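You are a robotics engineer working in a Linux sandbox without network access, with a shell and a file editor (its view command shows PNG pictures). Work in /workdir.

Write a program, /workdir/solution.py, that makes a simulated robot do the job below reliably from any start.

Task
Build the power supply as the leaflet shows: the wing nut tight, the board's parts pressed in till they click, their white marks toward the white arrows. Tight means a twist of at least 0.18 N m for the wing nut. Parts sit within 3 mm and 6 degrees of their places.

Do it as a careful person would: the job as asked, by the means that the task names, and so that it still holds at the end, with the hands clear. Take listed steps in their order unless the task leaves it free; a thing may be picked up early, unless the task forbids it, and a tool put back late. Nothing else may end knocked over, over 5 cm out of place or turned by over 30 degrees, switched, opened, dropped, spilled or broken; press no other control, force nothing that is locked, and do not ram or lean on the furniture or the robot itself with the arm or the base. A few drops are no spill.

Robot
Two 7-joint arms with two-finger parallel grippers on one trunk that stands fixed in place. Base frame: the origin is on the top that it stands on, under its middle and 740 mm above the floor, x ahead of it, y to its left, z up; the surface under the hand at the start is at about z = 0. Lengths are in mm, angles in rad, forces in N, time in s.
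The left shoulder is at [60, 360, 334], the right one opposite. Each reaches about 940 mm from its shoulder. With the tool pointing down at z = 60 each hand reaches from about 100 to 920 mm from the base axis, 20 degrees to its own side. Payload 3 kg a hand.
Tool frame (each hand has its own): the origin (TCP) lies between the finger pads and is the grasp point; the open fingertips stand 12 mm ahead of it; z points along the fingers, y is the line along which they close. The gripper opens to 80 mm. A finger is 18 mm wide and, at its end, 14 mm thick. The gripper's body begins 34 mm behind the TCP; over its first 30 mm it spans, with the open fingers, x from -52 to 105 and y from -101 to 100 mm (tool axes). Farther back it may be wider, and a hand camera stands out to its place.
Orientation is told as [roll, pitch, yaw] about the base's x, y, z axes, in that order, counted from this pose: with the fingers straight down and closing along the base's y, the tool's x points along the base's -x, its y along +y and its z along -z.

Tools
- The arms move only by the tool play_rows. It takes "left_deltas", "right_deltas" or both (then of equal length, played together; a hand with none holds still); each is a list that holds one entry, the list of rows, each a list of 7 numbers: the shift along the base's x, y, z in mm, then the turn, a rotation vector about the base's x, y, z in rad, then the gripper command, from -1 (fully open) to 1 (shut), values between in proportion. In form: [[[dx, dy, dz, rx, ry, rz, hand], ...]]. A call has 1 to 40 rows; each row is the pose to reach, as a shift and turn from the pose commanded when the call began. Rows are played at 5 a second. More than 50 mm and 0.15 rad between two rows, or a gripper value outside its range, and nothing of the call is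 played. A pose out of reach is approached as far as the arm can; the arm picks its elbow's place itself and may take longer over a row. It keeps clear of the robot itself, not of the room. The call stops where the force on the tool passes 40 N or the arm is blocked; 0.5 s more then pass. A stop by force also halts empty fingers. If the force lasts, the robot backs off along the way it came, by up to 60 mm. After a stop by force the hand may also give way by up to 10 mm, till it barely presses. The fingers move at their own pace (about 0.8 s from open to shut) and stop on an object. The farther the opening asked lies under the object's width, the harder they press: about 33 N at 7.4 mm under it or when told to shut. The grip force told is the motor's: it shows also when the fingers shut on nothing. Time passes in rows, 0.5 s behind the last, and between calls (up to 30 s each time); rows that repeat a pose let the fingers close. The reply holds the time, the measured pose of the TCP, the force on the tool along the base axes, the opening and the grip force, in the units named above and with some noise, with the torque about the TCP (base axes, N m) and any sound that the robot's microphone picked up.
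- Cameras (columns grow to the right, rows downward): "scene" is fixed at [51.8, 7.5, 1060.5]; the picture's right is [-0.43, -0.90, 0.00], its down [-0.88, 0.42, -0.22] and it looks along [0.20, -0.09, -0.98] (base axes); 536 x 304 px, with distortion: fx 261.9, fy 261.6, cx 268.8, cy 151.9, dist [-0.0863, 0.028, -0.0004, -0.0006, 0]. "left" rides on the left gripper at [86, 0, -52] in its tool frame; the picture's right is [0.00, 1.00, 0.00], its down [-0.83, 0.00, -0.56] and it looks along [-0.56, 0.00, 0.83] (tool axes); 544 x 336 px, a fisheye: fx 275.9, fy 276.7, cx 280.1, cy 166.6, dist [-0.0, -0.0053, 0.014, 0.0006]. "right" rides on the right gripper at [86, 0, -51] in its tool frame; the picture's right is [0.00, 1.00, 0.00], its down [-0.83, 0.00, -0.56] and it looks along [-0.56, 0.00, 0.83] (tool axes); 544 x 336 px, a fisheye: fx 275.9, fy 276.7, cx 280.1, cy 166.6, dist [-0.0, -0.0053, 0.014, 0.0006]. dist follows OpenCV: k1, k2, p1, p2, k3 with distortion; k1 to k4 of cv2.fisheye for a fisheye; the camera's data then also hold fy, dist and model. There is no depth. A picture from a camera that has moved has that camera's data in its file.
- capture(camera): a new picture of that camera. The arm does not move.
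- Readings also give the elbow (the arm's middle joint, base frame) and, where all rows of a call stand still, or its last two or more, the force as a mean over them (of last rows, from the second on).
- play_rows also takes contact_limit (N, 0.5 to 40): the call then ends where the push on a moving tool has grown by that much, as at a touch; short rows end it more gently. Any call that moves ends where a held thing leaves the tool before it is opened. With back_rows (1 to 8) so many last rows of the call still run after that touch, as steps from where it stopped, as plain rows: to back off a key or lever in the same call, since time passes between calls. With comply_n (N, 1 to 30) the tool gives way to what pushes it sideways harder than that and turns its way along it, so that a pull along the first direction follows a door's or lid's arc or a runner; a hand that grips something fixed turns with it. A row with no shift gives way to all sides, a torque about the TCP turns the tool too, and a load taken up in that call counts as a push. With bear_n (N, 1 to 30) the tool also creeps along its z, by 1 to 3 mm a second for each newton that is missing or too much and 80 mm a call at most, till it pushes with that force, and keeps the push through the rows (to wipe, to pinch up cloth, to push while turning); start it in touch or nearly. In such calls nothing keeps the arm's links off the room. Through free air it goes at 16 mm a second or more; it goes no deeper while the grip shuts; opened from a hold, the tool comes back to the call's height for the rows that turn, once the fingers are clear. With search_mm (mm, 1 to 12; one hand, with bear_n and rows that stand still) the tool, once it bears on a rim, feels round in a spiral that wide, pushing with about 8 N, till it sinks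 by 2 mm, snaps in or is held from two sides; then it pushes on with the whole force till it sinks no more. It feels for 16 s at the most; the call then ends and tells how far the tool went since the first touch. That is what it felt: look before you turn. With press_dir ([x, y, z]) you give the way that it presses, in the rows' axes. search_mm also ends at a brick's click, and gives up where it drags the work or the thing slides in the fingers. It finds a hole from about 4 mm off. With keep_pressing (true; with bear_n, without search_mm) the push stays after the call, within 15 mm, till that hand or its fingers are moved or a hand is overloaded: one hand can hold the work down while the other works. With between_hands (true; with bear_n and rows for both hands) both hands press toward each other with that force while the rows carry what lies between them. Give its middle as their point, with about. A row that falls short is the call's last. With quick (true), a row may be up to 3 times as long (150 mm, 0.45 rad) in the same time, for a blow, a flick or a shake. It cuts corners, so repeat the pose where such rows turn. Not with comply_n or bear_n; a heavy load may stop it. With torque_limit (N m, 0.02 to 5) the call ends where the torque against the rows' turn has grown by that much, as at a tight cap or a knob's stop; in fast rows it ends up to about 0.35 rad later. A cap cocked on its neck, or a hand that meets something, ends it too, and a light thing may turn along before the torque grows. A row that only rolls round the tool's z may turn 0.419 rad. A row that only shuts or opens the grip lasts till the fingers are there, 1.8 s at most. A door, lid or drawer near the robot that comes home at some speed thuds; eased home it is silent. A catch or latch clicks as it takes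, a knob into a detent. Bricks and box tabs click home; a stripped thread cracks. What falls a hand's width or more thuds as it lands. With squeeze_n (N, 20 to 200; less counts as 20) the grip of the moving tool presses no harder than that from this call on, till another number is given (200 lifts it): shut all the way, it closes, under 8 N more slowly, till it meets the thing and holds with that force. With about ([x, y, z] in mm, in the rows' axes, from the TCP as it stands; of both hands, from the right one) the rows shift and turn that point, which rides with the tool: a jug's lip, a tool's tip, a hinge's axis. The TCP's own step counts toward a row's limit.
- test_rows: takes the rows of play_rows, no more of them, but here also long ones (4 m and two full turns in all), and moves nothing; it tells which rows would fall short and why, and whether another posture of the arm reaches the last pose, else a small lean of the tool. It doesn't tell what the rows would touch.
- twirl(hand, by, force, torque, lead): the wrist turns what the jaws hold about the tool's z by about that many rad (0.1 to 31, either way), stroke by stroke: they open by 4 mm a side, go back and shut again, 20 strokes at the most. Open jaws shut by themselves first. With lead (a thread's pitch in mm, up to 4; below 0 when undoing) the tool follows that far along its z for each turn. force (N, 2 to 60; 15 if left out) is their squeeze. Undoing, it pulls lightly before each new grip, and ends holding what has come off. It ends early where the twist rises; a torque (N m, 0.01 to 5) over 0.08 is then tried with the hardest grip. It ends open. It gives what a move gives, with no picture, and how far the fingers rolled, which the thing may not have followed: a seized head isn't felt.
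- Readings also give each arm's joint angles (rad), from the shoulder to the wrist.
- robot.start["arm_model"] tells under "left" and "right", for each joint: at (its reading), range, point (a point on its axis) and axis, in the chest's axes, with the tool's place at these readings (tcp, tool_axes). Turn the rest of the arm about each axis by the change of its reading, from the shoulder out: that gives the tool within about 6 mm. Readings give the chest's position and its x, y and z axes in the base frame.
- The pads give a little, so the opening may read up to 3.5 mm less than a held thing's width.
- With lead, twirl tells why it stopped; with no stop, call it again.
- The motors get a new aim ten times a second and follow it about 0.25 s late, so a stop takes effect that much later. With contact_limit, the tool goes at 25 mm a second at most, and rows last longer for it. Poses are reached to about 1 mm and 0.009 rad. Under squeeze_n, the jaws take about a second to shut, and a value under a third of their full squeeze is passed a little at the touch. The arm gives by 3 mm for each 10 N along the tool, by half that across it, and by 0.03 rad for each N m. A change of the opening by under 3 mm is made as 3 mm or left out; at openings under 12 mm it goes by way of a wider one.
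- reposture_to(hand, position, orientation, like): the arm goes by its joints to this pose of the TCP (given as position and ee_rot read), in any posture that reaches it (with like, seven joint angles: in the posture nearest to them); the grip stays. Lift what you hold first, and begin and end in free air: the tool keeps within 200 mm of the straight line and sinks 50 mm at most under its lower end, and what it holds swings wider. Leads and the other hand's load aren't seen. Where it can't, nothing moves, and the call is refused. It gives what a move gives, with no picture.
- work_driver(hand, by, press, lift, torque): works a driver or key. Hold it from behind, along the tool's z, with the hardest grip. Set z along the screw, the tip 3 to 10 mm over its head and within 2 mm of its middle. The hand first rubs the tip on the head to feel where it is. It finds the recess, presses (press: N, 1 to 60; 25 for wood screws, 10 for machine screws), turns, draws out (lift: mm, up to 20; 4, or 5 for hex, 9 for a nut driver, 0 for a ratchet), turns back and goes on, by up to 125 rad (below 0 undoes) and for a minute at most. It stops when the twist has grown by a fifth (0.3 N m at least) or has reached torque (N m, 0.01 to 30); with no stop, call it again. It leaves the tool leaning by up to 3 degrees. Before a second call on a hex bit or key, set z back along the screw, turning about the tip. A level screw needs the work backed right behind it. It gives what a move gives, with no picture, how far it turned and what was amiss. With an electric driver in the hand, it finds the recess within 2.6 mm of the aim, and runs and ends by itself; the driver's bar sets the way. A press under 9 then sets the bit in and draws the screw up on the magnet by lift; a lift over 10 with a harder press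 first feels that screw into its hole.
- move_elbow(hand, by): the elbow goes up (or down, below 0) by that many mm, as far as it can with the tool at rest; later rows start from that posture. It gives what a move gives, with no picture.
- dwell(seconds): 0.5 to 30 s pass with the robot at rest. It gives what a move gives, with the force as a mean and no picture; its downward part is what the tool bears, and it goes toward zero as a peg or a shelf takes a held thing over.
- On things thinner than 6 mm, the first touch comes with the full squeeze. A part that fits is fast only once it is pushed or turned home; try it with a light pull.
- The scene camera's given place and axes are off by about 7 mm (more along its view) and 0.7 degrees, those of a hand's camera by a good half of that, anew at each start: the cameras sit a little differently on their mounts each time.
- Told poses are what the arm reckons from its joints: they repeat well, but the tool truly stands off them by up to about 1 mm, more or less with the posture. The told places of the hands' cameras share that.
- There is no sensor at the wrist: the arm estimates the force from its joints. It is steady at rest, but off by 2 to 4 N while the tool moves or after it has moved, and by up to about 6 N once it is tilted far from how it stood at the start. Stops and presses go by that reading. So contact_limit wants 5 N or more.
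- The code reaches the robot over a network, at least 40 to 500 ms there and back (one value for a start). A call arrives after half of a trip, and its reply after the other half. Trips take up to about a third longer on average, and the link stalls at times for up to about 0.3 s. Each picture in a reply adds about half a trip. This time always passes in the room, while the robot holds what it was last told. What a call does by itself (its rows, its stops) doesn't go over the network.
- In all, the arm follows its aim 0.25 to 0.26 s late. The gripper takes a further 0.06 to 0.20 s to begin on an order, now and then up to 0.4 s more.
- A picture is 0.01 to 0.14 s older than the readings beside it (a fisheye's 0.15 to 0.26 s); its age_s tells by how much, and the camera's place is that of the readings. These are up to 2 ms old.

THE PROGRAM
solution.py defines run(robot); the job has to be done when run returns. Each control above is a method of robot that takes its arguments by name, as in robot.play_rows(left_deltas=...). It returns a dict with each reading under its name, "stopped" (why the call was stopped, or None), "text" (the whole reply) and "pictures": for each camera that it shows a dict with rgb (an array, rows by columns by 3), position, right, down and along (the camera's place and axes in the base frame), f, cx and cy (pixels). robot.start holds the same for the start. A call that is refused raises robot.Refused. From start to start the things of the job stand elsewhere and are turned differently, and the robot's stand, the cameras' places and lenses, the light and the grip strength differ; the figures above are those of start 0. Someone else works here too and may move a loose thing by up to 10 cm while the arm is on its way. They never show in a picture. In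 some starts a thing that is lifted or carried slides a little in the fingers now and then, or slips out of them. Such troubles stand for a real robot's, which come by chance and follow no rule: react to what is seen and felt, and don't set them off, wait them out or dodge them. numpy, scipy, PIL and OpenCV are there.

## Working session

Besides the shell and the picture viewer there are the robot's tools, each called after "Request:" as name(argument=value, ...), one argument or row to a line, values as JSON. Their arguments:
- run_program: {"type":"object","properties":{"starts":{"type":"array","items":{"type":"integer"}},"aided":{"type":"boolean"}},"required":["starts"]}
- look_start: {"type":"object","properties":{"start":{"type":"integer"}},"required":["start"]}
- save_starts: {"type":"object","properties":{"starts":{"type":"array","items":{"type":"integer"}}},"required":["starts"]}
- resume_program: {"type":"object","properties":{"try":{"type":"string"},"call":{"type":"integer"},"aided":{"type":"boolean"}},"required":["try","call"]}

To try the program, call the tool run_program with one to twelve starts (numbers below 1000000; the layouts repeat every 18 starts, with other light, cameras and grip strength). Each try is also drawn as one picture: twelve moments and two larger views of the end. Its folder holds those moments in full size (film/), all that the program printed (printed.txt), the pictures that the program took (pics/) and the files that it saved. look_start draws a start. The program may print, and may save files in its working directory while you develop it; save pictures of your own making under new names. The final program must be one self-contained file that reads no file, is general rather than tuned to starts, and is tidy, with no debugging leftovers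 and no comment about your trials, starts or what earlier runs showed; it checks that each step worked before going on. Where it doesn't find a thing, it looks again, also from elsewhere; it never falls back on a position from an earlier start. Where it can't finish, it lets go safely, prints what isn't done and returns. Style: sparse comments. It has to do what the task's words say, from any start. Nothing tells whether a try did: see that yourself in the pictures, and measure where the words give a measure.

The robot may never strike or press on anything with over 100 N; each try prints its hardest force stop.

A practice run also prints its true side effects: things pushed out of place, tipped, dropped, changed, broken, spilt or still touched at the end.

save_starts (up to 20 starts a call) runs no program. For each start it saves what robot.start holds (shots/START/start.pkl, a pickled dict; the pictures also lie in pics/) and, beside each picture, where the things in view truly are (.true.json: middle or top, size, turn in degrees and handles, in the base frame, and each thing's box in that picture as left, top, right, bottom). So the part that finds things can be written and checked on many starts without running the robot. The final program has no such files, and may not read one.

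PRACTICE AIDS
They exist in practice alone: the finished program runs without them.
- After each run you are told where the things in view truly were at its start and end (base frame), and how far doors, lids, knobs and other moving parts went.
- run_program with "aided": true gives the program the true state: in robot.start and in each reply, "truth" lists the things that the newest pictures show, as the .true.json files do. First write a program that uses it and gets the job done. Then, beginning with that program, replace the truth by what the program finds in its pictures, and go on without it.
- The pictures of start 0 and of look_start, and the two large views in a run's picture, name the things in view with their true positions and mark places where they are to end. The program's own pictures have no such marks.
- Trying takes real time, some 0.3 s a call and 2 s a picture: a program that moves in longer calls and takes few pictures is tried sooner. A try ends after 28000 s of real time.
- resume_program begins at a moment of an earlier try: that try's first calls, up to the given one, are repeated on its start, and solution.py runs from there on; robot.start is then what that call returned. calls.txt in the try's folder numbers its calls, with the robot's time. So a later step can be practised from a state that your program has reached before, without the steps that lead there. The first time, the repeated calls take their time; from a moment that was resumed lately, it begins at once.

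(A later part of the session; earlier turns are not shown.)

```bash
cd /workdir && cat src/30_view.py src/32_search.py src/34_calib.py src/36_locate.py
```

```text
# ---------------------------------------------------------------- pictures and fitting

class View:
    """A hand camera's picture. `tool` is the hand's pose, `mount` the camera's pose on the hand."""

    def __init__(self, picture, hand, tool, mount, opening, balance=1.0):
        self.rgb = (picture["rgb"] * balance).astype(np.float32)
        self.glaring = picture["rgb"] > 248
        self.focal = np.array([picture["f"], picture["fy"]])
        self.centre = np.array([picture["cx"], picture["cy"]])
        self.bend = np.r_[np.asarray(picture["dist"])[::-1], 1.0]
        self.hand, self.tool, self.mount, self.opening = hand, tool, mount, opening
        self.hiding = []

    @property
    def camera(self):
        return self.tool @ self.mount

    def free_pixels(self, obstacles):
        """True inside the picture's rim, where none of the obstacles shows."""
        height, width = self.rgb.shape[:2]
        pixels = grid(np.arange(1, width, 2.0), np.arange(1, height, 2.0))
        free = self.inside(pixels) & np.isinf(cast(obstacles, self.rays(pixels))[0])
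        free = cv2.erode(free.reshape(height // 2, -1).astype(np.uint8), np.ones((3, 3)))
        return cv2.resize(free, (width, height), interpolation=cv2.INTER_NEAREST)

    @cached_property
    def odds(self):
        """The paints' odds, blank at the picture's rim and where the own hand shows."""
        return paint_odds(self) * self.free_pixels(self.obstacles()[:3])

    def project(self, points):
        across = np.hypot(points[..., 0], points[..., 1]) + 1e-9
        angle = np.minimum(np.arctan2(across, points[..., 2]), 1.5)
        scale = angle * np.polyval(self.bend, angle ** 2) / across
        return points[..., :2] * scale[..., None] * self.focal + self.centre

    def rays(self, pixels):
        flat = (pixels - self.centre) / self.focal
        bent = angle = np.linalg.norm(flat, axis=-1) + 1e-9
        for _ in range(6):
            angle = bent / np.polyval(self.bend, angle ** 2)
        return np.concatenate([flat * (np.sin(angle) / bent)[..., None], np.cos(angle)[..., None]], -1)

    def pixels(self, points):
        return self.project(carry(inverse(self.camera), points))

    def inside(self, pixels, border=3):
        size = np.array(self.rgb.shape[1::-1])
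        within = np.all((pixels > border) & (pixels < size - 1 - border), -1)
        return within & (np.linalg.norm(pixels - self.centre, axis=-1) < 1.05 * self.focal[0])

    def obstacles(self):
        """The own hand and other known things in the way, in the camera's frame."""
        own = hand_shapes(self.opening, inverse(self.mount), PAD_SEEN)[:2] + [(PALM_SEEN, inverse(self.mount))]
        return own + [(shape, inverse(self.camera) @ place) for shape, place in self.hiding]


def sample(image, pixels):
    flat = pixels.reshape(len(pixels), -1, 2).astype(np.float32)
    values = cv2.remap(image, flat[..., 0], flat[..., 1], cv2.INTER_CUBIC, borderMode=cv2.BORDER_REPLICATE)
    return values.reshape(pixels.shape[:-1] + image.shape[2:])


class Edges:
    """The edge pieces of a shape that a view should show, with the contrast found across each."""

    STEP = 0.5

    def __init__(self, view, shape, place, reach, background):
        ends = carry(place, shape.ends)
        middle = ends.mean(1)
        facing = np.einsum("nfk,nk->nf", shape.faces @ place[:3, :3].T, unit(middle)) < 0
        pixels = view.project(ends)
        along = pixels[:, 1] - pixels[:, 0]
        length = np.linalg.norm(along, axis=1)
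        shown = np.where(shape.smooth, facing[:, 0] != facing[:, 1], facing.any(1))
        index = np.flatnonzero(shown & (length > 1) & view.inside(view.project(middle), reach + 2))
        spot, across = view.project(middle[index]), unit(along[index]) @ [[0, 1], [-1, 0]]
        probes = view.rays(spot + np.array([0, -0.9, 0.9])[:, None, None] * across).reshape(-1, 3)
        found = cast([(shape, place)] + view.obstacles(), probes, background)
        depth, paint, normal, owner = (a.reshape((3, len(index)) + a.shape[1:]) for a in found)
        distance = np.linalg.norm(middle[index], axis=1)
        hidden = (depth[0] < distance - 0.7) | ((owner > 0) & (depth < distance)).any(0)
        same = paint[1] == paint[2]
        crease = np.sum(normal[1] * normal[2], 1) < 0.85
        keep = ~hidden & (~same | crease) & (owner[1:] == 0).any(0)
        self.view, self.index = view, index[keep]
        self.points = shape.ends[self.index].mean(1)
        self.spot, self.across, self.outline = spot[keep], across[keep], ~same[keep]
        self.weight = np.minimum(length[self.index] / 6, 1) * np.where(self.outline, 1, 0.5)
        self.offsets = np.arange(-reach, reach + 0.1, self.STEP)
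        self.contrast = np.zeros((0, len(self.offsets)))
        if len(self.index):
            self.measure(along[self.index], paint[1, keep], paint[2, keep])

    def measure(self, along, before, after):
        steps = np.r_[self.offsets[0] - np.array([2, 1]) * self.STEP, self.offsets,
                      self.offsets[-1] + np.array([1, 2]) * self.STEP]
        grid = (self.spot[:, None, None] + self.across[:, None, None] * steps[:, None, None]
                + along[:, None, None] * np.linspace(-0.4, 0.4, 5)[:, None])
        profile = sample(self.view.rgb, grid).mean(2)
        slope = (profile[:, 4:] - profile[:, :-4] + profile[:, 3:-1] - profile[:, 1:-3]) / (6 * self.STEP)
        expected = COLOURS[after] - COLOURS[before]
        signed = (np.linalg.norm(expected, axis=1) > 85) & ~SHADE_UNKNOWN[before] & ~SHADE_UNKNOWN[after]
        size = np.linalg.norm(slope, axis=2)
        matching = np.maximum(np.einsum("nsk,nk->ns", slope, unit(expected)), 0.25 * size)
        self.contrast = np.where(signed[:, None], matching, size)
        self.clear = self.contrast / (self.contrast + 2.5 + 0.05 * profile[:, 2:-2].mean(2))

    def expected(self, place):
        return np.sum((self.view.project(carry(place, self.points)) - self.spot) * self.across, 1)

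    def nearest(self, expected, width):
        """Offset and trust of the best peak of contrast near each expected offset."""
        left, middle, right = self.contrast[:, :-2], self.contrast[:, 1:-1], self.contrast[:, 2:]
        peaks = self.offsets[1:-1] + self.STEP * np.clip(
            0.5 * (right - left) / np.maximum(2 * middle - left - right, 1e-6), -1, 1)
        merit = self.clear[:, 1:-1] ** 2 * ((middle >= left) & (middle > right))
        merit = merit * np.exp(-0.5 * ((peaks - expected[:, None]) / width) ** 2)
        rows, best = np.arange(len(peaks)), merit.argmax(1)
        return peaks[rows, best], merit[rows, best]


def fit_edges(views, shape, locate, spread, reaches=(6, 3, 2), background="mat"):
    """Finds the numbers for which locate(numbers, view), the shape's pose in each camera, suits the pictures.

    The numbers start at zero and are expected within `spread`. Also gives the share of edges that were found.
    """
    spread = np.asarray(spread, float)
    numbers, share = np.zeros(len(spread)), 0.0
    for reach in reaches:
        sets = [Edges(view, shape, locate(numbers, view), reach + 1, background) for view in views]
        sets = [edges for edges in sets if len(edges.index)]
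        if not sets:
            return numbers, 0.0

        def offsets(values):
            return [edges.expected(locate(values, edges.view)) for edges in sets]

        origin, base = numbers.copy(), np.concatenate(offsets(numbers))
        slopes = np.array([np.concatenate(offsets(numbers + step * 1e-3)) - base
                           for step in np.diag(spread)]).T * 1e3
        cuts = np.cumsum([len(edges.index) for edges in sets])[:-1]
        weight = np.concatenate([edges.weight for edges in sets])
        for width in np.geomspace(0.7 * reach, max(0.25 * reach, 0.6), 6):
            now = base + slopes @ ((numbers - origin) / spread)
            found, trust = np.hstack([edges.nearest(at, width) for edges, at in zip(sets, np.split(now, cuts))])
            weighted = slopes.T * (trust * weight / (0.7 * width) ** 2)
            numbers = numbers + spread * np.linalg.solve(weighted @ slopes + np.eye(len(spread)),
                                                         weighted @ (found - now) - numbers / spread)
        outline = weight * np.concatenate([edges.outline for edges in sets])
        share = np.sum(np.minimum(trust / 0.3, 1) * outline) / (np.sum(outline) + 3)
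    return numbers, share



def log_colour(rgb):
    """Brightness and two hue coordinates."""
    red, green, blue = np.moveaxis(np.log(rgb + 6.0), -1, 0)
    return (red + green + blue) / 3, red - green, blue - green


def odds_table():
    """For each paint and colour, the log of how much better that paint explains it than the surroundings do."""
    rgb = (np.indices((LEVELS,) * 3).reshape(3, -1).T * 16 / (LEVELS - 1)) ** 2
    shade, warm, cool = log_colour(rgb)
    noise = 2 * np.sum(1 / (rgb + 6.0) ** 2, -1)
    chances = np.zeros((len(PAINTS), len(rgb)))
    for row, (name, (colour, hue_spread, shade_spread)) in zip(chances, PAINTS.items()):
        gloss = 0 if name in ("mat", "hole", "other") else 1
        for sheen, share in ((0, 0.55), (22, 0.22), (55, 0.12), (110, 0.06), (200, 0.05)):
            lit = np.multiply(colour, 1 + sheen / 28) if name in METALS else np.add(colour, gloss * sheen)
            usual = log_colour(np.minimum(lit, 255))
            share *= 0.2 if sheen > 100 and name not in METALS else 1
            variance = (hue_spread / (1 + gloss * sheen / 150)) ** 2 + noise
            misfit = ((warm - usual[1]) ** 2 + (cool - usual[2]) ** 2) / variance + ((shade - usual[0]) / shade_spread) ** 2
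            row += share * np.exp(-0.5 * misfit) / (variance * shade_spread)
    stray = 0.1 * chances[PAINT["other"]] + 0.02
    odds = np.log((chances + stray) / (0.7 * chances[PAINT["mat"]] + 0.3 * chances.mean(0) + stray))
    odds[PAINT["other"]] = 0
    return np.clip(odds, -3, 3).astype(np.float32).reshape(-1, LEVELS, LEVELS, LEVELS)


LEVELS = 65
ODDS = odds_table()


def paint_odds(view):
    rgb = cv2.GaussianBlur(np.where(view.glaring, 255, np.minimum(view.rgb, 255)), (0, 0), 0.6)
    red, green, blue = np.moveaxis(np.rint(np.sqrt(rgb) * (LEVELS - 1) / 16).astype(int), -1, 0)
    return ODDS[:, red, green, blue]


def colour_scores(view, shape, places, shifts=np.zeros((1, 3)), samples=900):
    """How well the picture's colours suit the shape at each place, for each shift of it; in mm^2 of evidence."""
    odds, to_camera = view.odds, inverse(view.camera)
    scores = np.zeros((len(places), len(shifts)))
    for row, place in zip(scores, places):
        seen = to_camera @ place
        outline = view.project(carry(seen, shape.corners))
        low, high = outline.min(0), outline.max(0)
        step = max(np.sqrt(np.prod(high - low) / samples), 0.8)
        pixels = grid(*(np.arange(first + step / 2, last, step) for first, last in zip(low, high)))
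        rays = view.rays(pixels)
        depth, paint, _ = shape.cast(seen, rays)
        shown = depth < cast(view.obstacles(), rays)[0]
        moves = view.pixels(place[:3, 3] + shifts) - view.project(seen[:3, 3])
        columns, rows = np.moveaxis(np.rint(pixels[shown] + moves[:, None]).astype(int), -1, 0)
        found = odds[paint[shown], np.clip(rows, 0, odds.shape[1] - 1), np.clip(columns, 0, odds.shape[2] - 1)]
        row[:] = found @ (depth[shown] * step / view.focal[0]) ** 2
    return scores


def untwist(frame):
    return np.r_[frame[:3, 3], Rotation.from_matrix(frame[:3, :3]).as_rotvec()]


def sight_board(view, place, reaches=(12, 8, 5, 3, 2), spread=(5, 5, 5, 0.02, 0.02, 0.02)):
    """The board's pose in the camera's frame, and the share of its edges that were found."""
    seen = inverse(view.camera) @ place
    ahead = shift(z=abs(seen[:3, 2] @ seen[:3, 3] / seen[2, 2]))
    numbers, share = fit_edges([view], BOARD, lambda n, _: ahead @ twist(n) @ inverse(ahead) @ seen, spread, reaches)
    return ahead @ twist(numbers) @ inverse(ahead) @ seen, share


def solve_mount(sightings, board):
    """The camera's pose on the hand and the board's place, from (tool pose, board in the camera) pairs."""
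    middle = shift(0, -45, PCB_TOP)

    def unpack(numbers):
        return TOLD_MOUNT @ twist(numbers[:6]), board @ twist(np.r_[numbers[6:9], 0, 0, numbers[9]])

    def misfit(numbers):
        mount, place = unpack(numbers)
        errors = [untwist(inverse(place @ middle) @ tool @ mount @ seen @ middle) / np.repeat([0.5, 0.0025], 3)
                  for tool, seen in sightings]
        return np.r_[np.ravel(errors), numbers / [4, 4, 5, 0.01, 0.01, 0.01, 30, 30, 0.6, 0.2]]

    return unpack(least_squares(misfit, np.zeros(10), x_scale="jac").x)


def set_down(shape, spot, spin):
    """The pose of a shape that rests on the bench at that spot, turned by `spin`."""
    return shift(spot[0], spot[1], -carry(spin, shape.corners)[:, 2].min()) @ spin


def refine(views, shape, place, spread, reaches=(5, 3, 2), background="mat", axes=np.eye(4)):
    """Fits the shape's edges, moving it along and turning it about the given axes."""
    pivot = pose(place[:3, 3], axes[:3, :3])
    within = inverse(pivot) @ place
    numbers, share = fit_edges(views, shape, lambda n, view: inverse(view.camera) @ pivot @ twist(n) @ within,
                               spread, reaches, background)
    return pivot @ twist(numbers) @ within, share


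def best_places(views, shape, places, shifts, count, samples=500):
    """The most likely poses by colour, no two of them alike: (score, pose)."""
    scores = sum(colour_scores(view, shape, places, shifts, samples) for view in views) / len(views)
    found = []
    for k in np.argsort(-scores.max(1)):
        place = shift(*shifts[scores[k].argmax()]) @ places[k]
        if all(gap(place, other)[1] > 25 for _, other in found):
            found.append((scores[k].max(), place))
        if len(found) == count:
            break
    return found


def best_spin(views, shape, place, spins):
    """The pose turned about its own axis so that the marks fit, and by how much it beats the unlike ones."""
    places = [place @ turn("z", spin) for spin in spins]
    scores = sum(colour_scores(view, shape, places, samples=2500)[:, 0] for view in views) / len(views)
    best = scores.argmax()
    unlike = np.abs((np.array(spins) - spins[best] + 180) % 360 - 180) > 35
    return places[best], scores[best], scores[best] - scores[unlike].max(initial=0)


def evidence(views, kind, place):
    """The colour score of a part for each mm^2 of its outline: about 2 where it is, below 0 on the bare mat."""
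    scores = [colour_scores(view, kind.shape, [place], samples=1500)[0, 0] for view in views]
    return np.mean(scores) / np.prod(np.sort(np.ptp(kind.shape.corners, axis=0)) ** (0.5, 0.5, 1))


ANY_TURN = [pose(axes=axes) for axes in Rotation.random(700, random_state=0).as_matrix()]


def settle(views, kind, place, flat):
    """Fits a part on the bench, flat on it or leaning anyhow."""
    axis = place[:3, 1 if kind is KINDS["fuse"] else 2]
    rolls = abs(axis[2]) < 0.5 and not kind.pinches[0].yaws
    spread = (2, 2, 0.5, 0.15 if rolls else 0.005, 0.005, 0.15) if flat else (2, 2, 2, 0.2, 0.2, 0.2)
    for reaches in ((7, 5, 3), (4, 3, 2)):
        place = best_spin(views, kind.shape, place, kind.spins)[0]
        place = set_down(kind.shape, place[:2, 3], pose(axes=place[:3, :3])) if flat else place
        place, share = refine(views, kind.shape, place, spread, reaches, axes=turn("z", heading(axis)))
    return place, share


def locate(views, kind, spot, reach, heights=(0,)):
    """The pose of a part that lies or leans near the spot, and the share of its edges found."""
    steps = np.linspace(-reach, reach, 11)
    shifts, found = grid(steps, steps, heights), []
    for poses, count, flat, merit in ((resting_poses(kind, spot, kind.rests[:1]), 2, True, 1.0),
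                                      (resting_poses(kind, spot, kind.rests[1:]), 2, True, 0.88),
                                      ([set_down(kind.shape, spot, spin) for spin in ANY_TURN], 5, False, 0.85)):
        for _, place in best_places(views, kind.shape, poses, shifts, count, 250) if poses else []:
            place, share = settle(views, kind, place, flat)
            found.append((merit * share * max(evidence(views, kind, place) + 1, 0.01) ** 0.5, share, place))
        if max(found, key=lambda fit: fit[0])[1] > 0.8:
            break
    debug("locate", [(round(m, 2), round(s, 2), round(lean(p))) for m, s, p in found])
    _, share, place = max(found, key=lambda fit: fit[0])
    return place, share


def relocate_held(view, kind, place):
    """The pose of a part that may have slid or swung between the pads, and the share of its edges found."""
    sight = unit(place[:3, 3] - view.camera[:3, 3])
    closing = view.tool[:3, 1]
    shifts = np.outer(np.arange(-16, 16.1, 1.0), unit(np.cross(sight, closing)))
    places = [shift(*place[:3, 3] + sight * depth) @ twist(np.r_[0, 0, 0, closing * swing]) @ pose(axes=place[:3, :3])
              for depth in np.arange(-16, 16.1, 4) for swing in np.radians(np.arange(-72, 73, 8))]
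    scores = colour_scores(view, kind.shape, places, shifts, 700)
    scores /= np.array([np.sum((each[:3, 3] - view.camera[:3, 3]) ** 2) for each in places])[:, None]
    fits = []
    for k in np.argsort(-scores.max(1))[:6]:
        start = shift(*shifts[scores[k].argmax()]) @ places[k]
        fits.append(refine([view], kind.shape, start, (3, 0.3, 3, 0.01, 0.12, 0.02), (6, 4, 3, 2), "other", view.tool))
    return max(fits, key=lambda fit: fit[1])
```

```bash
cd /workdir && cat src/38_survey.py src/45_grasp.py src/50_arm.py
```

```text
# ---------------------------------------------------------------- finding things on the bench

CELL = 3.0
BENCH_X, BENCH_Y = np.arange(0, 720, CELL), np.arange(-690, 690, CELL)


def white_balance(views):
    """The gains that give the mat, which fills most of the bench, its usual colour."""
    points, colours = grid(np.arange(120, 520, 8.0), np.arange(-520, 520, 8.0), [0]), []
    for view in views:
        pixels = view.pixels(points)
        near = np.linalg.norm(points[:, :2] - view.camera[:2, 3], axis=1) < 330
        colours.append(sample(view.rgb, pixels[near & view.inside(pixels)]))
    colours = np.vstack(colours)
    blueness = colours[:, 2] / (colours[:, 0] + colours[:, 1] + 12)
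    return COLOURS[PAINT["mat"]] / np.median(colours[blueness > np.quantile(blueness, 0.4)], 0)


def bench_map(views, layer, height):
    """The mean of what the views show at that height over the bench, the nearer ones counting more."""
    points = grid(BENCH_X, BENCH_Y, [height])
    total, weights = np.zeros((2, len(points)))
    for view in views:
        sight = points - view.camera[:3, 3]
        pixels = view.pixels(points).astype(np.float32).reshape(len(BENCH_Y), -1, 2)
        value, free = (cv2.remap(image.astype(np.float32), pixels, None, cv2.INTER_LINEAR).ravel()
                       for image in (layer(view), view.free_pixels(view.obstacles())))
        weight = (free > 0.99) * (400 / np.linalg.norm(sight, axis=1)) ** 4
        total, weights = total + weight * value, weights + weight
    return (total / (weights + 0.02)).reshape(len(BENCH_Y), -1)


def patches(marked, least):
    """The bench points of each connected patch of at least that area, the largest first."""
    labels, count = ndimage.label(marked, np.ones((3, 3)))
    found = [np.argwhere(labels == k + 1) for k in range(count)]
    found = [np.c_[BENCH_X[cells[:, 1]], BENCH_Y[cells[:, 0]]] for cells in found if len(cells) * CELL ** 2 >= least]
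    return sorted(found, key=len, reverse=True)


def off_mat(view):
    """The pixels that differ from the mat around them."""
    strange = np.dstack(log_colour(cv2.GaussianBlur(view.rgb, (0, 0), 0.7))) - log_colour(COLOURS[PAINT["mat"]])
    strange = (strange / (0.8, 0.15, 0.15)).astype(np.float32)
    matlike = np.exp(-0.5 * np.sum(strange ** 2, 2, keepdims=True))
    around = cv2.GaussianBlur(np.dstack([matlike * strange, matlike]), (0, 0), 18)
    return np.sum((strange - around[..., :3] / (around[..., 3:] + 0.12)) ** 2, 2) > 1


def filled_map(views, height):
    """Where something stands on the mat."""
    bare = patches(bench_map(views, lambda view: ~off_mat(view), height) > 0.7, 0)[0]
    inside = np.zeros((len(BENCH_Y), len(BENCH_X)), np.uint8)
    cv2.fillConvexPoly(inside, cv2.convexHull(np.rint((bare - (BENCH_X[0], BENCH_Y[0])) / CELL).astype(np.int32)), 1)
    return bench_map(views, off_mat, height) * cv2.erode(inside, np.ones((5, 5)))


def match(layers, yaws):
    """The pose at which weighted rectangles (x, y, dx, dy, weight) collect the most from their maps."""
    offsets = grid(*[np.arange(-85, 86) * CELL] * 2)
    found = []
    for yaw in yaws:
        local, total = offsets @ turn("z", yaw)[:2, :2], 0
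        for image, rectangles in layers:
            kernel = sum(weight * np.all(np.abs(local - (x, y)) < (dx / 2, dy / 2), 1) for x, y, dx, dy, weight in rectangles)
            total = total + cv2.filter2D(image, -1, kernel.reshape(171, 171) * 1.0, borderType=cv2.BORDER_CONSTANT)
        row, column = np.unravel_index(total.argmax(), total.shape)
        found.append((total.max() * CELL ** 2, BENCH_X[column], BENCH_Y[row], yaw))
    score, x, y, yaw = max(found)
    return score, shift(x, y) @ turn("z", yaw)


def find_board(views):
    filled = filled_map(views, 7)
    green = bench_map(views, lambda view: view.odds[PAINT["pcb"]] > 0.5, PCB_TOP)
    score, place = match([(filled, [(0, 0, 150, 320, 2), (0, 0, 190, 360, -1)]),
                          (green, [(0, -47, 136, 214, 2), (0, 0, 150, 320, -1)])], range(-180, 180, 4))
    debug("board", score)
    return refine(best_views(views, place[:3, 3], 3), BOARD, place, (6, 6, 3, 0.005, 0.005, 0.04), (8, 5, 3))[0] \
        if score > 35000 else None


def find_leaflet(views):
    score, place = match([(bench_map(views, off_mat, 0), [(60, 0, 120, 420, 1), (-10, 0, 20, 420, -4),
                                                         (15, 225, 30, 30, -3), (15, -225, 30, 30, -3)])], range(-30, 31))
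    debug("leaflet", score)
    return place if score > 15000 else None


def find_holder(views):
    filled = filled_map(views, 7)
    score, place = match([(filled, [(0, 0, 52, 230, 2), (0, 0, 90, 268, -1)])], range(-90, 90, 2))
    debug("holder", score)
    if score < 4000:
        return None
    views = best_views(views, place[:3, 3], 3)
    place = best_spin(views, HOLDER, place, (0, 180))[0]
    return refine(views, HOLDER, place, (4, 4, 0.5, 0.002, 0.002, 0.03))[0]


def resting_poses(kind, spot, rests):
    """The poses in which a part can lie at a spot."""
    poses = []
    for rest in rests:
        level = abs(rest[2, 2]) > 0.99
        yaws = [0] if level and (kind.round or len(kind.spins) > 4) else range(0, 360, 15)
        spins = kind.spins if len(kind.spins) == 2 and not level else [0]
        poses += [set_down(kind.shape, spot, turn("z", yaw) @ rest @ turn("z", spin)) for yaw in yaws for spin in spins]
    return poses


def overlap(kind, place, spot):
    """The share that a patch and the part's footprint have in common."""
    def covered(points):
        return np.min([kind.bulk.distance(place, np.c_[points, np.full(len(points), z)]) for z in (3, 8)], 0) < 2.5

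    common = covered(spot).sum()
    return common / (len(spot) + covered(place[:2, 3] + CELL * grid(*[np.arange(-14, 15)] * 2)).sum() - common)


def find_parts(views, kinds, every_rest):
    """A pose or None for each of the kinds, from the patches on the mat that nothing known explains."""
    spots = [spot for spot in patches(filled_map(views, 6) > 0.6, 90) if len(spot) * CELL ** 2 < 9000][:24]
    scores, places = np.zeros((len(kinds), len(spots))), {}
    for column, spot in enumerate(spots):
        near = best_views(views, np.r_[spot.mean(0), 8], 2)
        reach = max(7, np.ptp(spot, axis=0).max() / 4)
        shifts = grid(*[np.linspace(-reach, reach, 9)] * 2, [0])
        for row, kind in enumerate(kinds):
            if (id(kind), column) not in places:
                poses = resting_poses(kind, spot.mean(0), kind.rests if every_rest else kind.rests[:1])
                score, place = best_places(near, kind.shape, poses, shifts, 1, 200)[0]
                score *= overlap(kind, place, spot) ** 2
                if score > 30:
                    score *= refine(near, kind.shape, place, (2, 2, 1, 0.03, 0.03, 0.15), (3, 2, 1))[1]
                places[id(kind), column] = score, place
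            scores[row, column] = max(places[id(kind), column][0], 0)
    found = [None] * len(kinds)
    for row, column in zip(*linear_sum_assignment(np.sqrt(scores), maximize=True)):
        debug(row, spots[column].mean(0), scores[row, column], np.sort(scores[row])[-2:], np.sort(scores[:, column])[-2:])
        if scores[row, column] > 30:
            found[row] = places[id(kinds[row]), column][1]
    return found


def best_views(views, spot, count):
    """The views that show the spot unhidden and largest."""
    def merit(view):
        around = spot + 14 * grid([-1, 0, 1], [-1, 0, 1], [0])
        seen = carry(inverse(view.camera), around)
        distance = np.linalg.norm(seen, axis=1)
        free = view.inside(view.project(seen)) & (cast(view.obstacles(), unit(seen))[0] > distance)
        return free.mean() ** 2 / distance.mean()
    merits = [merit(view) for view in views]
    return [views[k] for k in np.argsort(merits)[::-1][:count] if merits[k] >= 0.35 * max(merits)]

# ---------------------------------------------------------------- grasps

class Field:
    """Distances to a shape, in a table."""

    def __init__(self, shape, step):
        self.low, self.step = shape.corners.min(0) - 12, step
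        xs, ys, zs = (np.arange(low, high + 12 + step, step) for low, high in zip(self.low, shape.corners.max(0)))
        self.table = np.array([shape.distance(np.eye(4), grid([x], ys, zs)).reshape(len(ys), -1) for x in xs], np.float32)

    def distance(self, points):
        cells = np.clip(((points - self.low) / self.step + 0.5).astype(int), 0, np.array(self.table.shape) - 1)
        return self.table[cells[..., 0], cells[..., 1], cells[..., 2]]


PALM_FIELD, FINGER_FIELD = Field(PALM, 2.0), Field(FINGER, 0.5)


def hand_distance(points, opening):
    """How far points, given in the tool's frame, are from the hand."""
    mirrored = points.copy()
    mirrored[..., 1] = np.abs(points[..., 1]) - opening / 2
    return np.minimum(PALM_FIELD.distance(points), FINGER_FIELD.distance(mirrored))


@cache
def hand_points(opening):
    points = np.vstack([carry(place, shape.ends[:, 0]) for shape, place in hand_shapes(opening)])
    return points[np.unique(np.rint(points / 2), axis=0, return_index=True)[1]]


def hand_room(tool, opening, things):
    """The gap between the hand and the nearest of the things, up to 10 mm."""
    points, room = carry(tool, hand_points(round(opening, 1))), 10.0
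    for shape, place in things:
        if shape.distance(place, carry(tool, [(0, 0, -70)]))[0] < 170:
            theirs = carry(inverse(tool) @ place, shape.ends[:, 0])
            room = min(room, shape.distance(place, points).min(), hand_distance(theirs, opening).min())
    return room


@dataclass(eq=False)
class Grasp:
    tool: np.ndarray        # in the part's frame
    width: float
    cost: float
    way: tuple              # which pinch, yaw and tilt


@cache
def pinch_table(pinch, tilt):
    """Levels on the part's axis and depths in the jaws for a pinch, with costs. Long contacts cost little."""
    breadth, low, high = pinch.breadth, pinch.low, pinch.high
    face = grid(np.linspace(-breadth, breadth, 1 + 2 * int(breadth)), [0], np.linspace(low, high, 1 + 2 * int(high - low)))
    spots = (grid(np.arange(low - 9, high + 9, 0.5 if high - low < 15 else 1.5), [3]) if tilt % 180 == 0
             else grid(np.arange(low - 6, high + 6.1, 2.0), np.arange(1.5, 11.6, 1.0)))
    rows = []
    for level, depth in spots:
        touch = carry(inverse(shift(z=level) @ turn("y", tilt) @ DOWN @ shift(z=3 - depth)), face)[:, ::2]
        touch = touch[np.all(np.abs(touch) < 8.6, 1)]
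        if len(touch) > 2:
            span, margin = np.sqrt(12 * touch.var(0).sum()), 9 - np.abs(touch.mean(0)).max()
            rows.append((level, depth, (max(15 - span, 0) / 7) ** 2 + (max(8 - margin, 0) / 4) ** 2))
    return np.array(sorted(rows, key=lambda row: row[2])).reshape(-1, 3)


def grasps(kind, place, tilts, most_lean, start=0):
    """The pinches of a part at that place that come from above and clear the bench, cheapest first.

    The yaws round a cylinder are counted from `start`."""
    found = []
    for number, pinch in enumerate(kind.pinches):
        base = place @ pinch.frame
        for yaw, tilt in grid(pinch.yaws or np.arange(0, 360, 30) + start, tilts):
            frame = turn("z", yaw) @ turn("y", tilt) @ DOWN
            upward = (base @ frame)[2, :3]
            leaning, slope = np.degrees([np.arccos(np.clip(-upward[2], -1, 1)), np.arcsin(min(abs(upward[1]), 1))])
            if leaning > most_lean or slope > (35 if pinch.yaws else 20):
                continue
            rows = pinch_table(pinch, tilt)
            lowest = (hand_points(pinch.width + 7) @ upward).min()
            rows = rows[base[2, 3] + rows[:, 0] * base[2, 2] - rows[:, 1] * upward[2] + lowest > 0.6]
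            for level, depth, cost in rows[np.unique(rows[:, 0], return_index=True)[1]]:
                found.append(Grasp(pinch.frame @ shift(z=level) @ frame @ shift(z=-depth), pinch.width,
                                   cost + 0.5 * (leaning / 45) ** 2 + (slope / 15) ** 2, (number, yaw, tilt)))
    return sorted(found, key=lambda grasp: grasp.cost)


def hands_apart(lift, finals):
    """The gaps between a hand that holds a part and another in each of the final grasps, all of one width."""
    steps = inverse(lift.tool) @ np.array([final.tool for final in finals])
    back, gaps = np.linalg.inv(steps), np.full(len(finals), 10.0)
    for stride, own_play, their_play in ((13, 0, HANDOVER_PLAY), (1, 0, HANDOVER_PLAY), (1, HANDOVER_PLAY, 0)):
        own, theirs = lift.width + own_play, finals[0].width + their_play
        for frames, moved, fixed in ((steps, theirs, own), (back, own, theirs)):
            clear, points = gaps > 2, hand_points(moved)[::stride]
            points = points[points[:, 2] > -90] @ frames[clear, :3, :3].transpose(0, 2, 1) + frames[clear, None, :3, 3]
            gaps[clear] = np.minimum(gaps[clear], hand_distance(points, fixed).min(1))
    return gaps


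HANDOVER_PLAY = 8

# ---------------------------------------------------------------- arms

def hand_balls(opening):
    """Balls (x, y, z, radius) in the tool's frame that enclose the hand and wrist."""
    balls = [(0, y, z, 27) for y in np.linspace(-84, 84, 7) for z in (-51, -82)]
    balls += [(-36, 0, -60, 29), (50, 0, -70, 18), (88, 0, -51, 21), (0, 0, -130, 62)]
    balls += [(0, side * (opening / 2 + y), z, r) for side in (-1, 1) for y, z, r in ((7, 3, 15), (17, -20, 18))]
    return np.array(balls, float)


def segment_distance(points, first, last):
    run = last - first
    share = np.clip(np.sum((points - first) * run, -1) / np.sum(run * run, -1), 0, 1)
    return np.linalg.norm(points - first - share[..., None] * run, axis=-1)


class Arm:
    """One arm's kinematics and its present state."""

    def __init__(self, hand, start):
        model, chest = start["arm_model"][hand], np.array(start["chest position"])
        self.hand = hand
        self.pivots, self.axes = np.array(model["point"]) + chest, unit(np.array(model["axis"]))
        self.rest, (self.low, self.high) = np.array(model["at"]), np.array(model["range"]).T
        self.high[3], self.low[5] = min(self.high[3], 2.9), max(self.low[5], 0.0)   # folded further, links meet
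        self.rest_tool = pose(model["tcp"] + chest, Rotation.from_matrix(np.transpose(model["tool_axes"])).as_matrix())
        self.crosses = np.array([np.cross(np.eye(3), axis) for axis in self.axes])
        self.shoulder = self.pivots[0]
        self.side = np.sign(self.shoulder[1])
        self.read(start)
        self.aim, self.asked, self.squeeze = self.tool, self.opening, None
        self.mount, self.balance = TOLD_MOUNT, 1.0
        self.load = None

    def read(self, reply):
        angles = Rotation.from_euler("xyz", reply[self.hand + "_ee_rot"])
        self.tool = pose(reply[self.hand + "_position"], angles.as_matrix()) @ DOWN
        self.joints = np.array(reply[self.hand + "_joint angles"])
        self.opening = reply[self.hand + "_width"]
        self.force = np.array(reply[self.hand + "_wrist_force"])
        self.moment = np.array(reply[self.hand + "_moment"])

    def forward(self, joints):
        """Tool positions and axes, and the joints' pivots and axes, for rows of joint angles."""
        joints = np.atleast_2d(joints)
        spin, offset = np.tile(np.eye(3), (len(joints), 1, 1)), np.zeros((len(joints), 3))
        pivots, axes = np.zeros((2, len(joints), 7, 3))
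        for j, cross in enumerate(self.crosses):
            pivots[:, j], axes[:, j] = spin @ self.pivots[j] + offset, spin @ self.axes[j]
            angle = (joints[:, j] - self.rest[j])[:, None, None]
            spin = spin @ (np.eye(3) + np.sin(angle) * cross + (1 - np.cos(angle)) * (cross @ cross))
            offset = pivots[:, j] - spin @ self.pivots[j]
        return spin @ self.rest_tool[:3, 3] + offset, spin @ self.rest_tool[:3, :3], pivots, axes

    def tool_at(self, joints):
        position, spin = self.forward(joints)[:2]
        return pose(position[0], spin[0])

    def solve(self, target, seeds, steps=40):
        """Joint angles near the seeds that reach the target, which of them do, and how nimble they are."""
        joints = np.atleast_2d(seeds).copy()
        for _ in range(steps):
            position, spin, pivots, axes = self.forward(joints)
            turning = Rotation.from_matrix(target[:3, :3] @ spin.transpose(0, 2, 1)).as_rotvec()
            error = np.c_[(target[:3, 3] - position) / 400, turning]
            rates = np.concatenate([np.cross(axes, position[:, None] - pivots) / 400, axes], 2)
            square = rates.transpose(0, 2, 1) @ rates
            if np.abs(error).max() < 2e-4:
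                break
            step = (rates @ np.linalg.solve(square + 1e-3 * np.eye(6), error[..., None]))[..., 0]
            step *= np.minimum(1, 0.5 / (np.abs(step).max(1, keepdims=True) + 1e-9))
            joints = np.clip(joints + step, self.low + 0.07, self.high - 0.07)
        return joints, np.linalg.norm(error, axis=1) < 2e-3, np.sqrt(np.abs(np.linalg.eigvalsh(square)[:, 0]))

    def balls(self, joints):
        """Centres and radii of balls round the links (the first LINK_BALLS), the hand and its load."""
        position, spin, pivots, axes = self.forward(joints)
        shoulder, upper, elbow, wrist = (pivots[:, j] for j in (1, 2, 3, 4))
        forearm = axes[:, 4] * np.sign(np.sum(axes[:, 4] * (wrist - elbow), 1))[:, None]
        back = -spin[:, :, 2]
        links = [(shoulder + (upper - shoulder) * share, 66) for share in (0.3, 0.6, 0.9)]
        links += [(elbow + axes[:, 3] * side, 66) for side in (-45, 45)]
        links += [(wrist - forearm * length, 64) for length in (330, 255)]
        links += [(wrist - forearm * length + axes[:, 5] * side * out, 54) for side in (-1, 1)
                  for length, out in ((175, 25), (90, 55), (0, 70))]
        links += [(wrist, 58), (position + back * 175, 55), (position + back * 225, 55)]
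        carried = hand_balls(self.opening)
        if self.load is not None:
            carried = np.vstack([carried, self.load.ball()])
        centres = np.concatenate([np.stack([centre for centre, _ in links], 1),
                                  position[:, None] + carried[:, :3] @ spin.transpose(0, 2, 1)], 1)
        return centres, np.r_[[radius for _, radius in links], carried[:, 3]], pivots


LINK_BALLS, FOREARM_BALLS, WRIST_BALLS = 16, 7, 9


def camera_pose(picture):
    axes = np.c_[picture["right"], picture["down"], picture["along"]]
    return pose(picture["position"], Rotation.from_matrix(axes).as_matrix())
```

```bash
cd /workdir && cat src/55_motion.py src/60_bench.py
```

```text
# ---------------------------------------------------------------- moving

MAST = np.array([[10, 0, 70], [-150, 0, 800]], float)
MAST_FOOT = Shape(12).box(-10, 0, 165, 60, 0, 100, "other").rod(0, 0, 100, 0, 60, "other")
ARM_FOOT = Shape(12).rod(0, 0, 150, 0, 150, "other").box(-85, 0, 140, 190, 0, 25, "other").box(
    -70, 0, 140, 130, 0, 130, "other")
ARM_TRUNK = Shape(1e3).rod(0, 0, 190, 0, 400).box(-85, 0, 150, 220, 0, 130)


class Motion:
    """Moves the arms without touching the room, the things on the bench or each other."""

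    def __init__(self, robot):
        self.robot = robot
        self.arms = [Arm(hand, robot.start) for hand in HANDS]
        self.random = np.random.default_rng(0)
        self.reply = robot.start

    def bulk(self):
        """Rough shapes and places of all that stands in the room."""
        raise NotImplementedError

    def other(self, arm):
        return self.arms[1 - self.arms.index(arm)]

    def call(self, control, **arguments):
        self.reply = getattr(self.robot, control)(**arguments)
        for arm in self.arms:
            arm.read(self.reply)
        return self.reply

    def fixed_distance(self, points):
        room = [points[..., 2], segment_distance(points, *MAST) - 30, MAST_FOOT.distance(np.eye(4), points)]
        for arm in self.arms:
            room.append(ARM_FOOT.distance(shift(*arm.shoulder[:2]), points))
        return np.min(room, 0)

    def clearance(self, arm, joints, with_hand=True, partner=None):
        """The room that the arm has in each posture. `partner` is a planned posture of the other arm."""
        centres, radii, pivots = arm.balls(joints)
        if not with_hand:
            centres, radii = centres[:, :LINK_BALLS], radii[:LINK_BALLS]
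        room = self.fixed_distance(centres)
        for shape, place in self.bulk():
            room = np.minimum(room, shape.distance(place, centres))
        mate = self.other(arm)
        mate_centres, mate_radii, _ = mate.balls(mate.joints if partner is None else partner)
        apart = np.linalg.norm(centres[:, :, None] - mate_centres[0], axis=-1) - mate_radii
        room = np.minimum(room, apart.min(-1))
        for column, first, radius in ((mate.shoulder, 0, 102), (arm.shoulder, FOREARM_BALLS, 72)):
            far = centres[:, first:]
            trunk = np.minimum(segment_distance(far, column * (1, 1, 0), column) - radius,
                               np.linalg.norm(far - column, axis=-1) - 100)
            room[:, first:] = np.minimum(room[:, first:], trunk)
        upper = segment_distance(centres[:, LINK_BALLS - 3:], pivots[:, 1:2], pivots[:, 2:3]) - 62
        room[:, LINK_BALLS - 3:] = np.minimum(room[:, LINK_BALLS - 3:], upper)
        return (room - radii).min(1)

    def postures(self, arm, stations, partner=None, last_with_hand=False):
        """Postures at the first station from which the tool can glide through the others: (cost, joints), best first."""
        seeds = self.random.uniform(arm.low, arm.high, (130, 7))
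        seeds[:60, [1, 3, 5]] = self.random.normal((0, 2.2, 1), 0.4, (60, 3))
        seeds[:60, [0, 2, 4]] *= 0.4
        seeds[0] = arm.joints
        first, good, nimble = arm.solve(stations[0], seeds)
        first, nimble = first[good], nimble[good]
        if not len(first):
            return []
        joints, slack = first, np.minimum(first - arm.low, arm.high - first)
        room = self.clearance(arm, first, partner=partner)
        for before, station in zip(stations, stations[1:]):
            distance, angle = gap(before, station)
            for step in blend(before, station, int(max(distance / 50, angle / 25)) + 1):
                moved, good, now_nimble = arm.solve(step, joints, 12)
                good &= np.abs(moved - joints).max(1) < 0.7
                joints, nimble = moved, np.minimum(nimble, now_nimble)
                slack = np.minimum(slack, np.minimum(joints - arm.low, arm.high - joints))
                room = np.minimum(room, np.where(good, self.clearance(arm, joints, last_with_hand, partner), -1))
        cost = (12 * np.sum(np.maximum(0.45 - slack, 0) ** 2, 1) + 60 * np.maximum(0.2 - nimble, 0) ** 2
                + (np.maximum(40 - room, 0) / 30) ** 2 + 0.04 * np.sum((first - arm.joints) ** 2, 1)
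                + 0.12 * np.sum(first[:, [2, 4]] ** 2, 1) + 0.05 * first[:, 0] ** 2)
        order = [k for k in np.argsort(cost) if room[k] > 3 and slack[k].min() > 0.1 and nimble[k] > 0.04]
        return [(cost[k], first[k]) for k in order]

    def route(self, arm, goal):
        """Joint angles to pass on a clear way to the goal, or None."""
        ends = np.array([arm.joints, goal])
        tight = self.clearance(arm, ends)

        def free(first, last):
            line = np.linspace(first, last, int(np.abs(last - first).max() / 0.03) + 2)
            away = np.abs(line[:, None] - ends).max(2)
            needed = np.minimum(25, (np.minimum(tight, 25) - 2 + 40 * np.maximum(away - 0.1, 0)).min(1))
            return all(np.all(self.clearance(arm, line[k::4]) > needed[k::4])
                       for k in (0, 2, 1, 3) if k < len(line))

        if free(*ends):
            return [goal]
        trees = [[(ends[0], None)], [(ends[1], None)]]
        for attempt in range(1200):
            grown, target = trees[attempt % 2], trees[1 - attempt % 2]
            wish = np.clip(self.random.normal(ends[0] + self.random.random() * (ends[1] - ends[0]),
                                              0.3 + attempt / 400), arm.low + 0.1, arm.high - 0.1)
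            near = min(grown, key=lambda node: np.sum((node[0] - wish) ** 2))
            node = (near[0] + (wish - near[0]) * min(1, 0.7 / np.abs(wish - near[0]).max()), near)
            if not free(near[0], node[0]):
                continue
            grown.append(node)
            across = min(target, key=lambda other: np.sum((other[0] - node[0]) ** 2))
            if free(node[0], across[0]):
                head, tail = (node, across) if attempt % 2 == 0 else (across, node)
                way = lineage(head)[::-1] + lineage(tail)
                short = [0]
                while short[-1] < len(way) - 1:
                    here = short[-1]
                    short.append(next(k for k in range(len(way) - 1, here, -1)
                                      if k == here + 1 or free(way[here], way[k])))
                return [way[k] for k in short[1:]]
        return None

    def travel(self, arm, goal, target=None):
        """Goes to a posture through free air; False if there is no way."""
        for _ in range(4):
            way = self.route(arm, goal)
            if way is None:
                return False
            stops = np.vstack([np.linspace(first, last, int(np.abs((last - first) * SWING).max()) + 2)[1:]
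                               for first, last in zip([arm.joints] + way, way)])
            if all(self.reposture(arm, joints, target if k == len(stops) - 1 else None)
                   for k, joints in enumerate(stops)):
                return True
        return False

    def reposture(self, arm, joints, target=None, splits=2):
        target = arm.tool_at(joints) if target is None else target
        axes = (target @ DOWN)[:3, :3]
        angles = [np.arctan2(axes[2, 1], axes[2, 2]), -np.arcsin(np.clip(axes[2, 0], -1, 1)), np.arctan2(axes[1, 0], axes[0, 0])]
        try:
            self.call("reposture_to", hand=arm.hand, position=target[:3, 3].tolist(),
                      orientation=[float(angle) for angle in angles], like=joints.tolist())
        except self.robot.Refused as refusal:
            debug("refused", refusal, arm.joints, joints)
            return (splits > 0 and self.reposture(arm, (arm.joints + joints) / 2, None, splits - 1)
                    and self.reposture(arm, joints, target, splits - 1))
        arrived = gap(arm.tool, target)[0] < 4 and not self.reply["stopped"]
        if not arrived or np.abs(arm.joints - joints).max() > 0.2: debug("reposture off", self.reply["stopped"], gap(arm.tool, target), arm.joints - joints)
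        arm.aim = target if arrived else arm.tool
        return arrived

    def reach(self, arm, stations, options=None):
        """Brings the tool to the first station, in a posture that suits the others; False if it cannot."""
        options = self.postures(arm, stations) if options is None else options
        tried = []
        for _, joints in options:
            if len(tried) < 3 and all(np.abs(joints - old).max() > 0.8 for old in tried):
                if self.travel(arm, joints, stations[0]):
                    return True
                tried.append(joints)
        return False

    def play(self, arm, targets, opening=None, **options):
        """Plays one row for each pose. Gives why the call was stopped, or None."""
        if opening is not None:
            arm.asked = opening
        grip = float(np.clip(1 - arm.asked / 40, -1, 1))
        rows = [[*(target[:3, 3] - arm.aim[:3, 3]).tolist(),
                 *Rotation.from_matrix(target[:3, :3] @ arm.aim[:3, :3].T).as_rotvec().tolist(), grip]
                for target in targets]
        self.call("play_rows", **{arm.hand + "_deltas": [rows]}, **options)
        distance, angle = gap(arm.tool, targets[-1])
        astray = self.reply["stopped"] or "bear_n" in options or distance > 6 or angle > 2
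        if astray and not options: debug("astray", self.reply["stopped"], distance, angle, arm.joints)
        arm.aim = arm.tool if astray else targets[-1]
        return self.reply["stopped"]

    def glide(self, arm, target, step=30, opening=None, **options):
        """Moves the tool in a straight line, by `step` in each row."""
        distance, angle = gap(arm.aim, target)
        count = min(int(max(distance / step, angle / 7)) + 1, 38)
        return self.play(arm, blend(arm.aim, target, count) + [target], opening, **options)

    def jaws(self, arm, opening, squeeze=None):
        options = {} if squeeze is None else {"squeeze_n": squeeze}
        self.play(arm, [arm.aim] * 3, opening, **options)

    def look(self, arm):
        picture = self.robot.capture(camera=arm.hand)["pictures"][arm.hand]
        camera = camera_pose(picture)
        tool = pose(arm.tool[:3, 3], camera[:3, :3] @ TOLD_MOUNT[:3, :3].T)
        view = View(picture, arm.hand, tool, arm.mount, arm.opening, arm.balance)
        record(view, picture, self)
        return view


SWING = np.array([1.1, 1.1, 1.1, 1.1, 0.8, 0.8, 0.3])
TOLD_MOUNT = shift(86.5, 0, -51.7) @ turn("y", -34.2) @ turn("z", 90)


def blend(first, last, count):
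    turning = Rotation.from_matrix(last[:3, :3] @ first[:3, :3].T).as_rotvec()
    return [pose(first[:3, 3] + (last[:3, 3] - first[:3, 3]) * share,
                 Rotation.from_rotvec(turning * share).as_matrix() @ first[:3, :3])
            for share in np.arange(1, count + 1) / count]


def lineage(node):
    return [] if node is None else [node[0]] + lineage(node[1])


def viewpoint(arm, spot, yaw, tilt, distance):
    """The tool's pose at which the camera looks at the spot, `tilt` degrees off the vertical."""
    camera = turn("z", yaw) @ turn("y", 34.2 - tilt) @ DOWN @ pose(axes=TOLD_MOUNT[:3, :3])
    return shift(*spot) @ camera @ shift(z=-distance) @ inverse(TOLD_MOUNT)


# ---------------------------------------------------------------- what is known of the bench

@dataclass(eq=False)
class Part:
    name: str
    socket: str
    place: np.ndarray = None    # while it lies on the bench
    fitted: np.ndarray = None   # in the board's frame, once it is home

    @property
    def kind(self):
        return KINDS[self.name]


@dataclass
class Load:
    part: Part
    held: np.ndarray            # the part in the tool's frame
    width: float

    def ball(self):
        return np.r_[self.held[:3, 3], np.linalg.norm(self.part.kind.bulk.corners, axis=1).max()]


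def level_yaw(place):
    """The yaw about a part's axis at which the jaws close level."""
    return round(heading(place[2])) if abs(place[2, 2]) < 0.98 else 0


def fits_round(kind, grasp):
    return hand_room(grasp.tool, grasp.width + 1.5, [(kind.bulk, np.eye(4))]) > 0.2


def crowding(room):
    return (max(5 - room, 0) / 3.5) ** 2


class Bench:
    """The places of the things, and the choice of grasps among them."""

    def __init__(self):
        self.parts = [Part(*step) for step in STEPS]
        self.board = self.leaflet = self.holder = None
        self.margin = []

    def things(self, but=None):
        if self.leaflet is None:
            return UNKNOWN_ROOM
        things = [(BOARD_BULK, self.board), (LEAFLET_BULK, self.leaflet), (WALL, shift(self.leaflet[0, 3] + 200))]
        things += self.margin if self.holder is None else [(HOLDER_BULK, self.holder)]
        places = [(part, part.place if part.fitted is None else self.board @ part.fitted) for part in self.parts]
        return things + [(part.kind.bulk, place) for part, place in places if place is not None and part is not but]

    def homes(self, part, held):
        """The poses in which the part is home with the hand above it."""
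        kind = part.kind
        middle = self.board @ shift(*SOCKETS[part.socket], kind.seated)
        homes = [middle @ alike for alike in kind.alike if (alike @ inverse(held))[2, 2] < -0.7]
        if kind.round and homes:
            start = heading((homes[0] @ inverse(held))[:, 1])
            homes = [shift(*middle[:3, 3]) @ turn("z", yaw - start) @ pose(axes=homes[0][:3, :3]) for yaw in range(0, 360, 30)]
        return homes

    def finals(self, part):
        """The grasps in which the part can be put home, their costs raised where it is crowded there."""
        kind, things, rooms, found = part.kind, self.things(part), {}, []

        def room_at(tool, width):
            key = (width, *np.round(tool[:3].ravel(), 2) + 0.0)
            if key not in rooms:
                rooms[key] = hand_room(tool, width + 7, things)
            return rooms[key]

        for end_up in [UPRIGHT, INVERTED][:1 + any(alike[2, 2] < 0 for alike in kind.alike)]:
            for grasp in grasps(kind, shift(z=kind.seated) @ end_up, (0, 180), 1, level_yaw(part.place)):
                if grasp.cost < 5 and fits_round(kind, grasp):
                    best = 0
                    for home in self.homes(part, inverse(grasp.tool)):
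                        best = best if best > 5 else max(best, room_at(home @ grasp.tool, grasp.width))
                    if best > 0.8:
                        found.append(Grasp(grasp.tool, grasp.width, grasp.cost + crowding(best), grasp.way))
        return sorted(found, key=lambda grasp: grasp.cost)

    def approach(self, part, grasp):
        """The opening with which the hand gets to a grasp of a lying part, and the cost; None if it cannot."""
        tool, things = part.place @ grasp.tool, self.things(part) + FIXTURES
        if not fits_round(part.kind, grasp):
            return None
        options = []
        for play, cost in ((13, 0), (7, 0.5)):
            opening = grasp.width + play
            room = hand_room(tool, opening, things)
            if room > 1.5 and carry(tool, hand_points(opening))[:, 2].min() > 0.4:
                room = min(room, *(hand_room(tool @ shift(z=-back), opening, things) for back in (15, 40)))
                options += [(cost + crowding(room), opening)] if room > 1.5 else []
                if room > 4:
                    break
        return min(options)[::-1] if options else None

    def lifts(self, part):
        return grasps(part.kind, part.place, range(-170, 181, 10), 52, level_yaw(part.place))

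    def plans(self, part):
        """Ways to get the part into a final grasp: (cost, first grasp, its opening, the other hand's grasp or None)."""
        finals, plans = self.finals(part), {}
        for grasp in finals:
            if grasp.way not in plans and lean(part.place @ grasp.tool @ DOWN) < 35:
                way_in = self.approach(part, grasp)
                if way_in:
                    plans[grasp.way] = (grasp.cost + way_in[1], grasp, way_in[0], None)
        if plans:
            return sorted(plans.values(), key=lambda plan: plan[0])
        for lift in self.lifts(part):
            if abs(lift.tool[2, 1]) > 0.5:
                continue
            bound = min([plan[0] for plan in plans.values()], default=11) + 1.2
            hopeful = [final for final in finals if (final.way[1] - lift.way[1]) % 90 == 0
                       and lift.cost + final.cost < plans.get((lift.way, final.way), [bound])[0]]
            groups = [[final for final in hopeful if final.width == width] for width in {final.width for final in hopeful}]
            way_in = groups and self.approach(part, lift)
            for group in groups if way_in else []:
                for final, room in zip(group, hands_apart(lift, group)):
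                    cost = lift.cost + way_in[1] + final.cost + crowding(room)
                    if room > 2 and cost < plans.get((lift.way, final.way), [np.inf])[0]:
                        plans[lift.way, final.way] = (cost, lift, way_in[0], final)
        return sorted(plans.values(), key=lambda plan: plan[0])

    def shifts(self, part):
        """Ways to pick the part up only to lay it elsewhere: (cost, grasp, opening)."""
        found = {}
        for lift in self.lifts(part):
            if lift.cost < min([cost for cost, _, _ in found.values()], default=11) + 1.2 and lift.way not in found:
                way_in = self.approach(part, lift)
                if way_in:
                    found[lift.way] = (lift.cost + way_in[1], lift, way_in[0])
        return sorted(found.values(), key=lambda option: option[0])

    def clear_spots(self, part, side):
        """Spots on the mat with much room round them, the best first."""
        spots = grid(np.arange(220, 521, 20.0), np.arange(-480, 481, 20.0), [10])
        room = np.min([shape.distance(place, spots + (0, 0, z)) for shape, place in self.things(part) + FIXTURES
                       for z in (-5, 60)], 0)
        return spots[np.argsort(-np.minimum(room, 125) + 0.03 * np.linalg.norm(spots - (370, 300 * side, 0), axis=1)), :2]


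WALL = Shape(1e3).box(100, 0, 200, 3000, 0, 2000)
UNKNOWN_ROOM = [(Shape(1e3).box(700, 0, 600, 3000, 0, 275).box(300, 0, 600, 1300, 0, 65), np.eye(4)), (WALL, shift(680))]
FIXTURES = [(MAST_FOOT, np.eye(4)), (ARM_FOOT, shift(60, 360)), (ARM_FOOT, shift(60, -360))]
```

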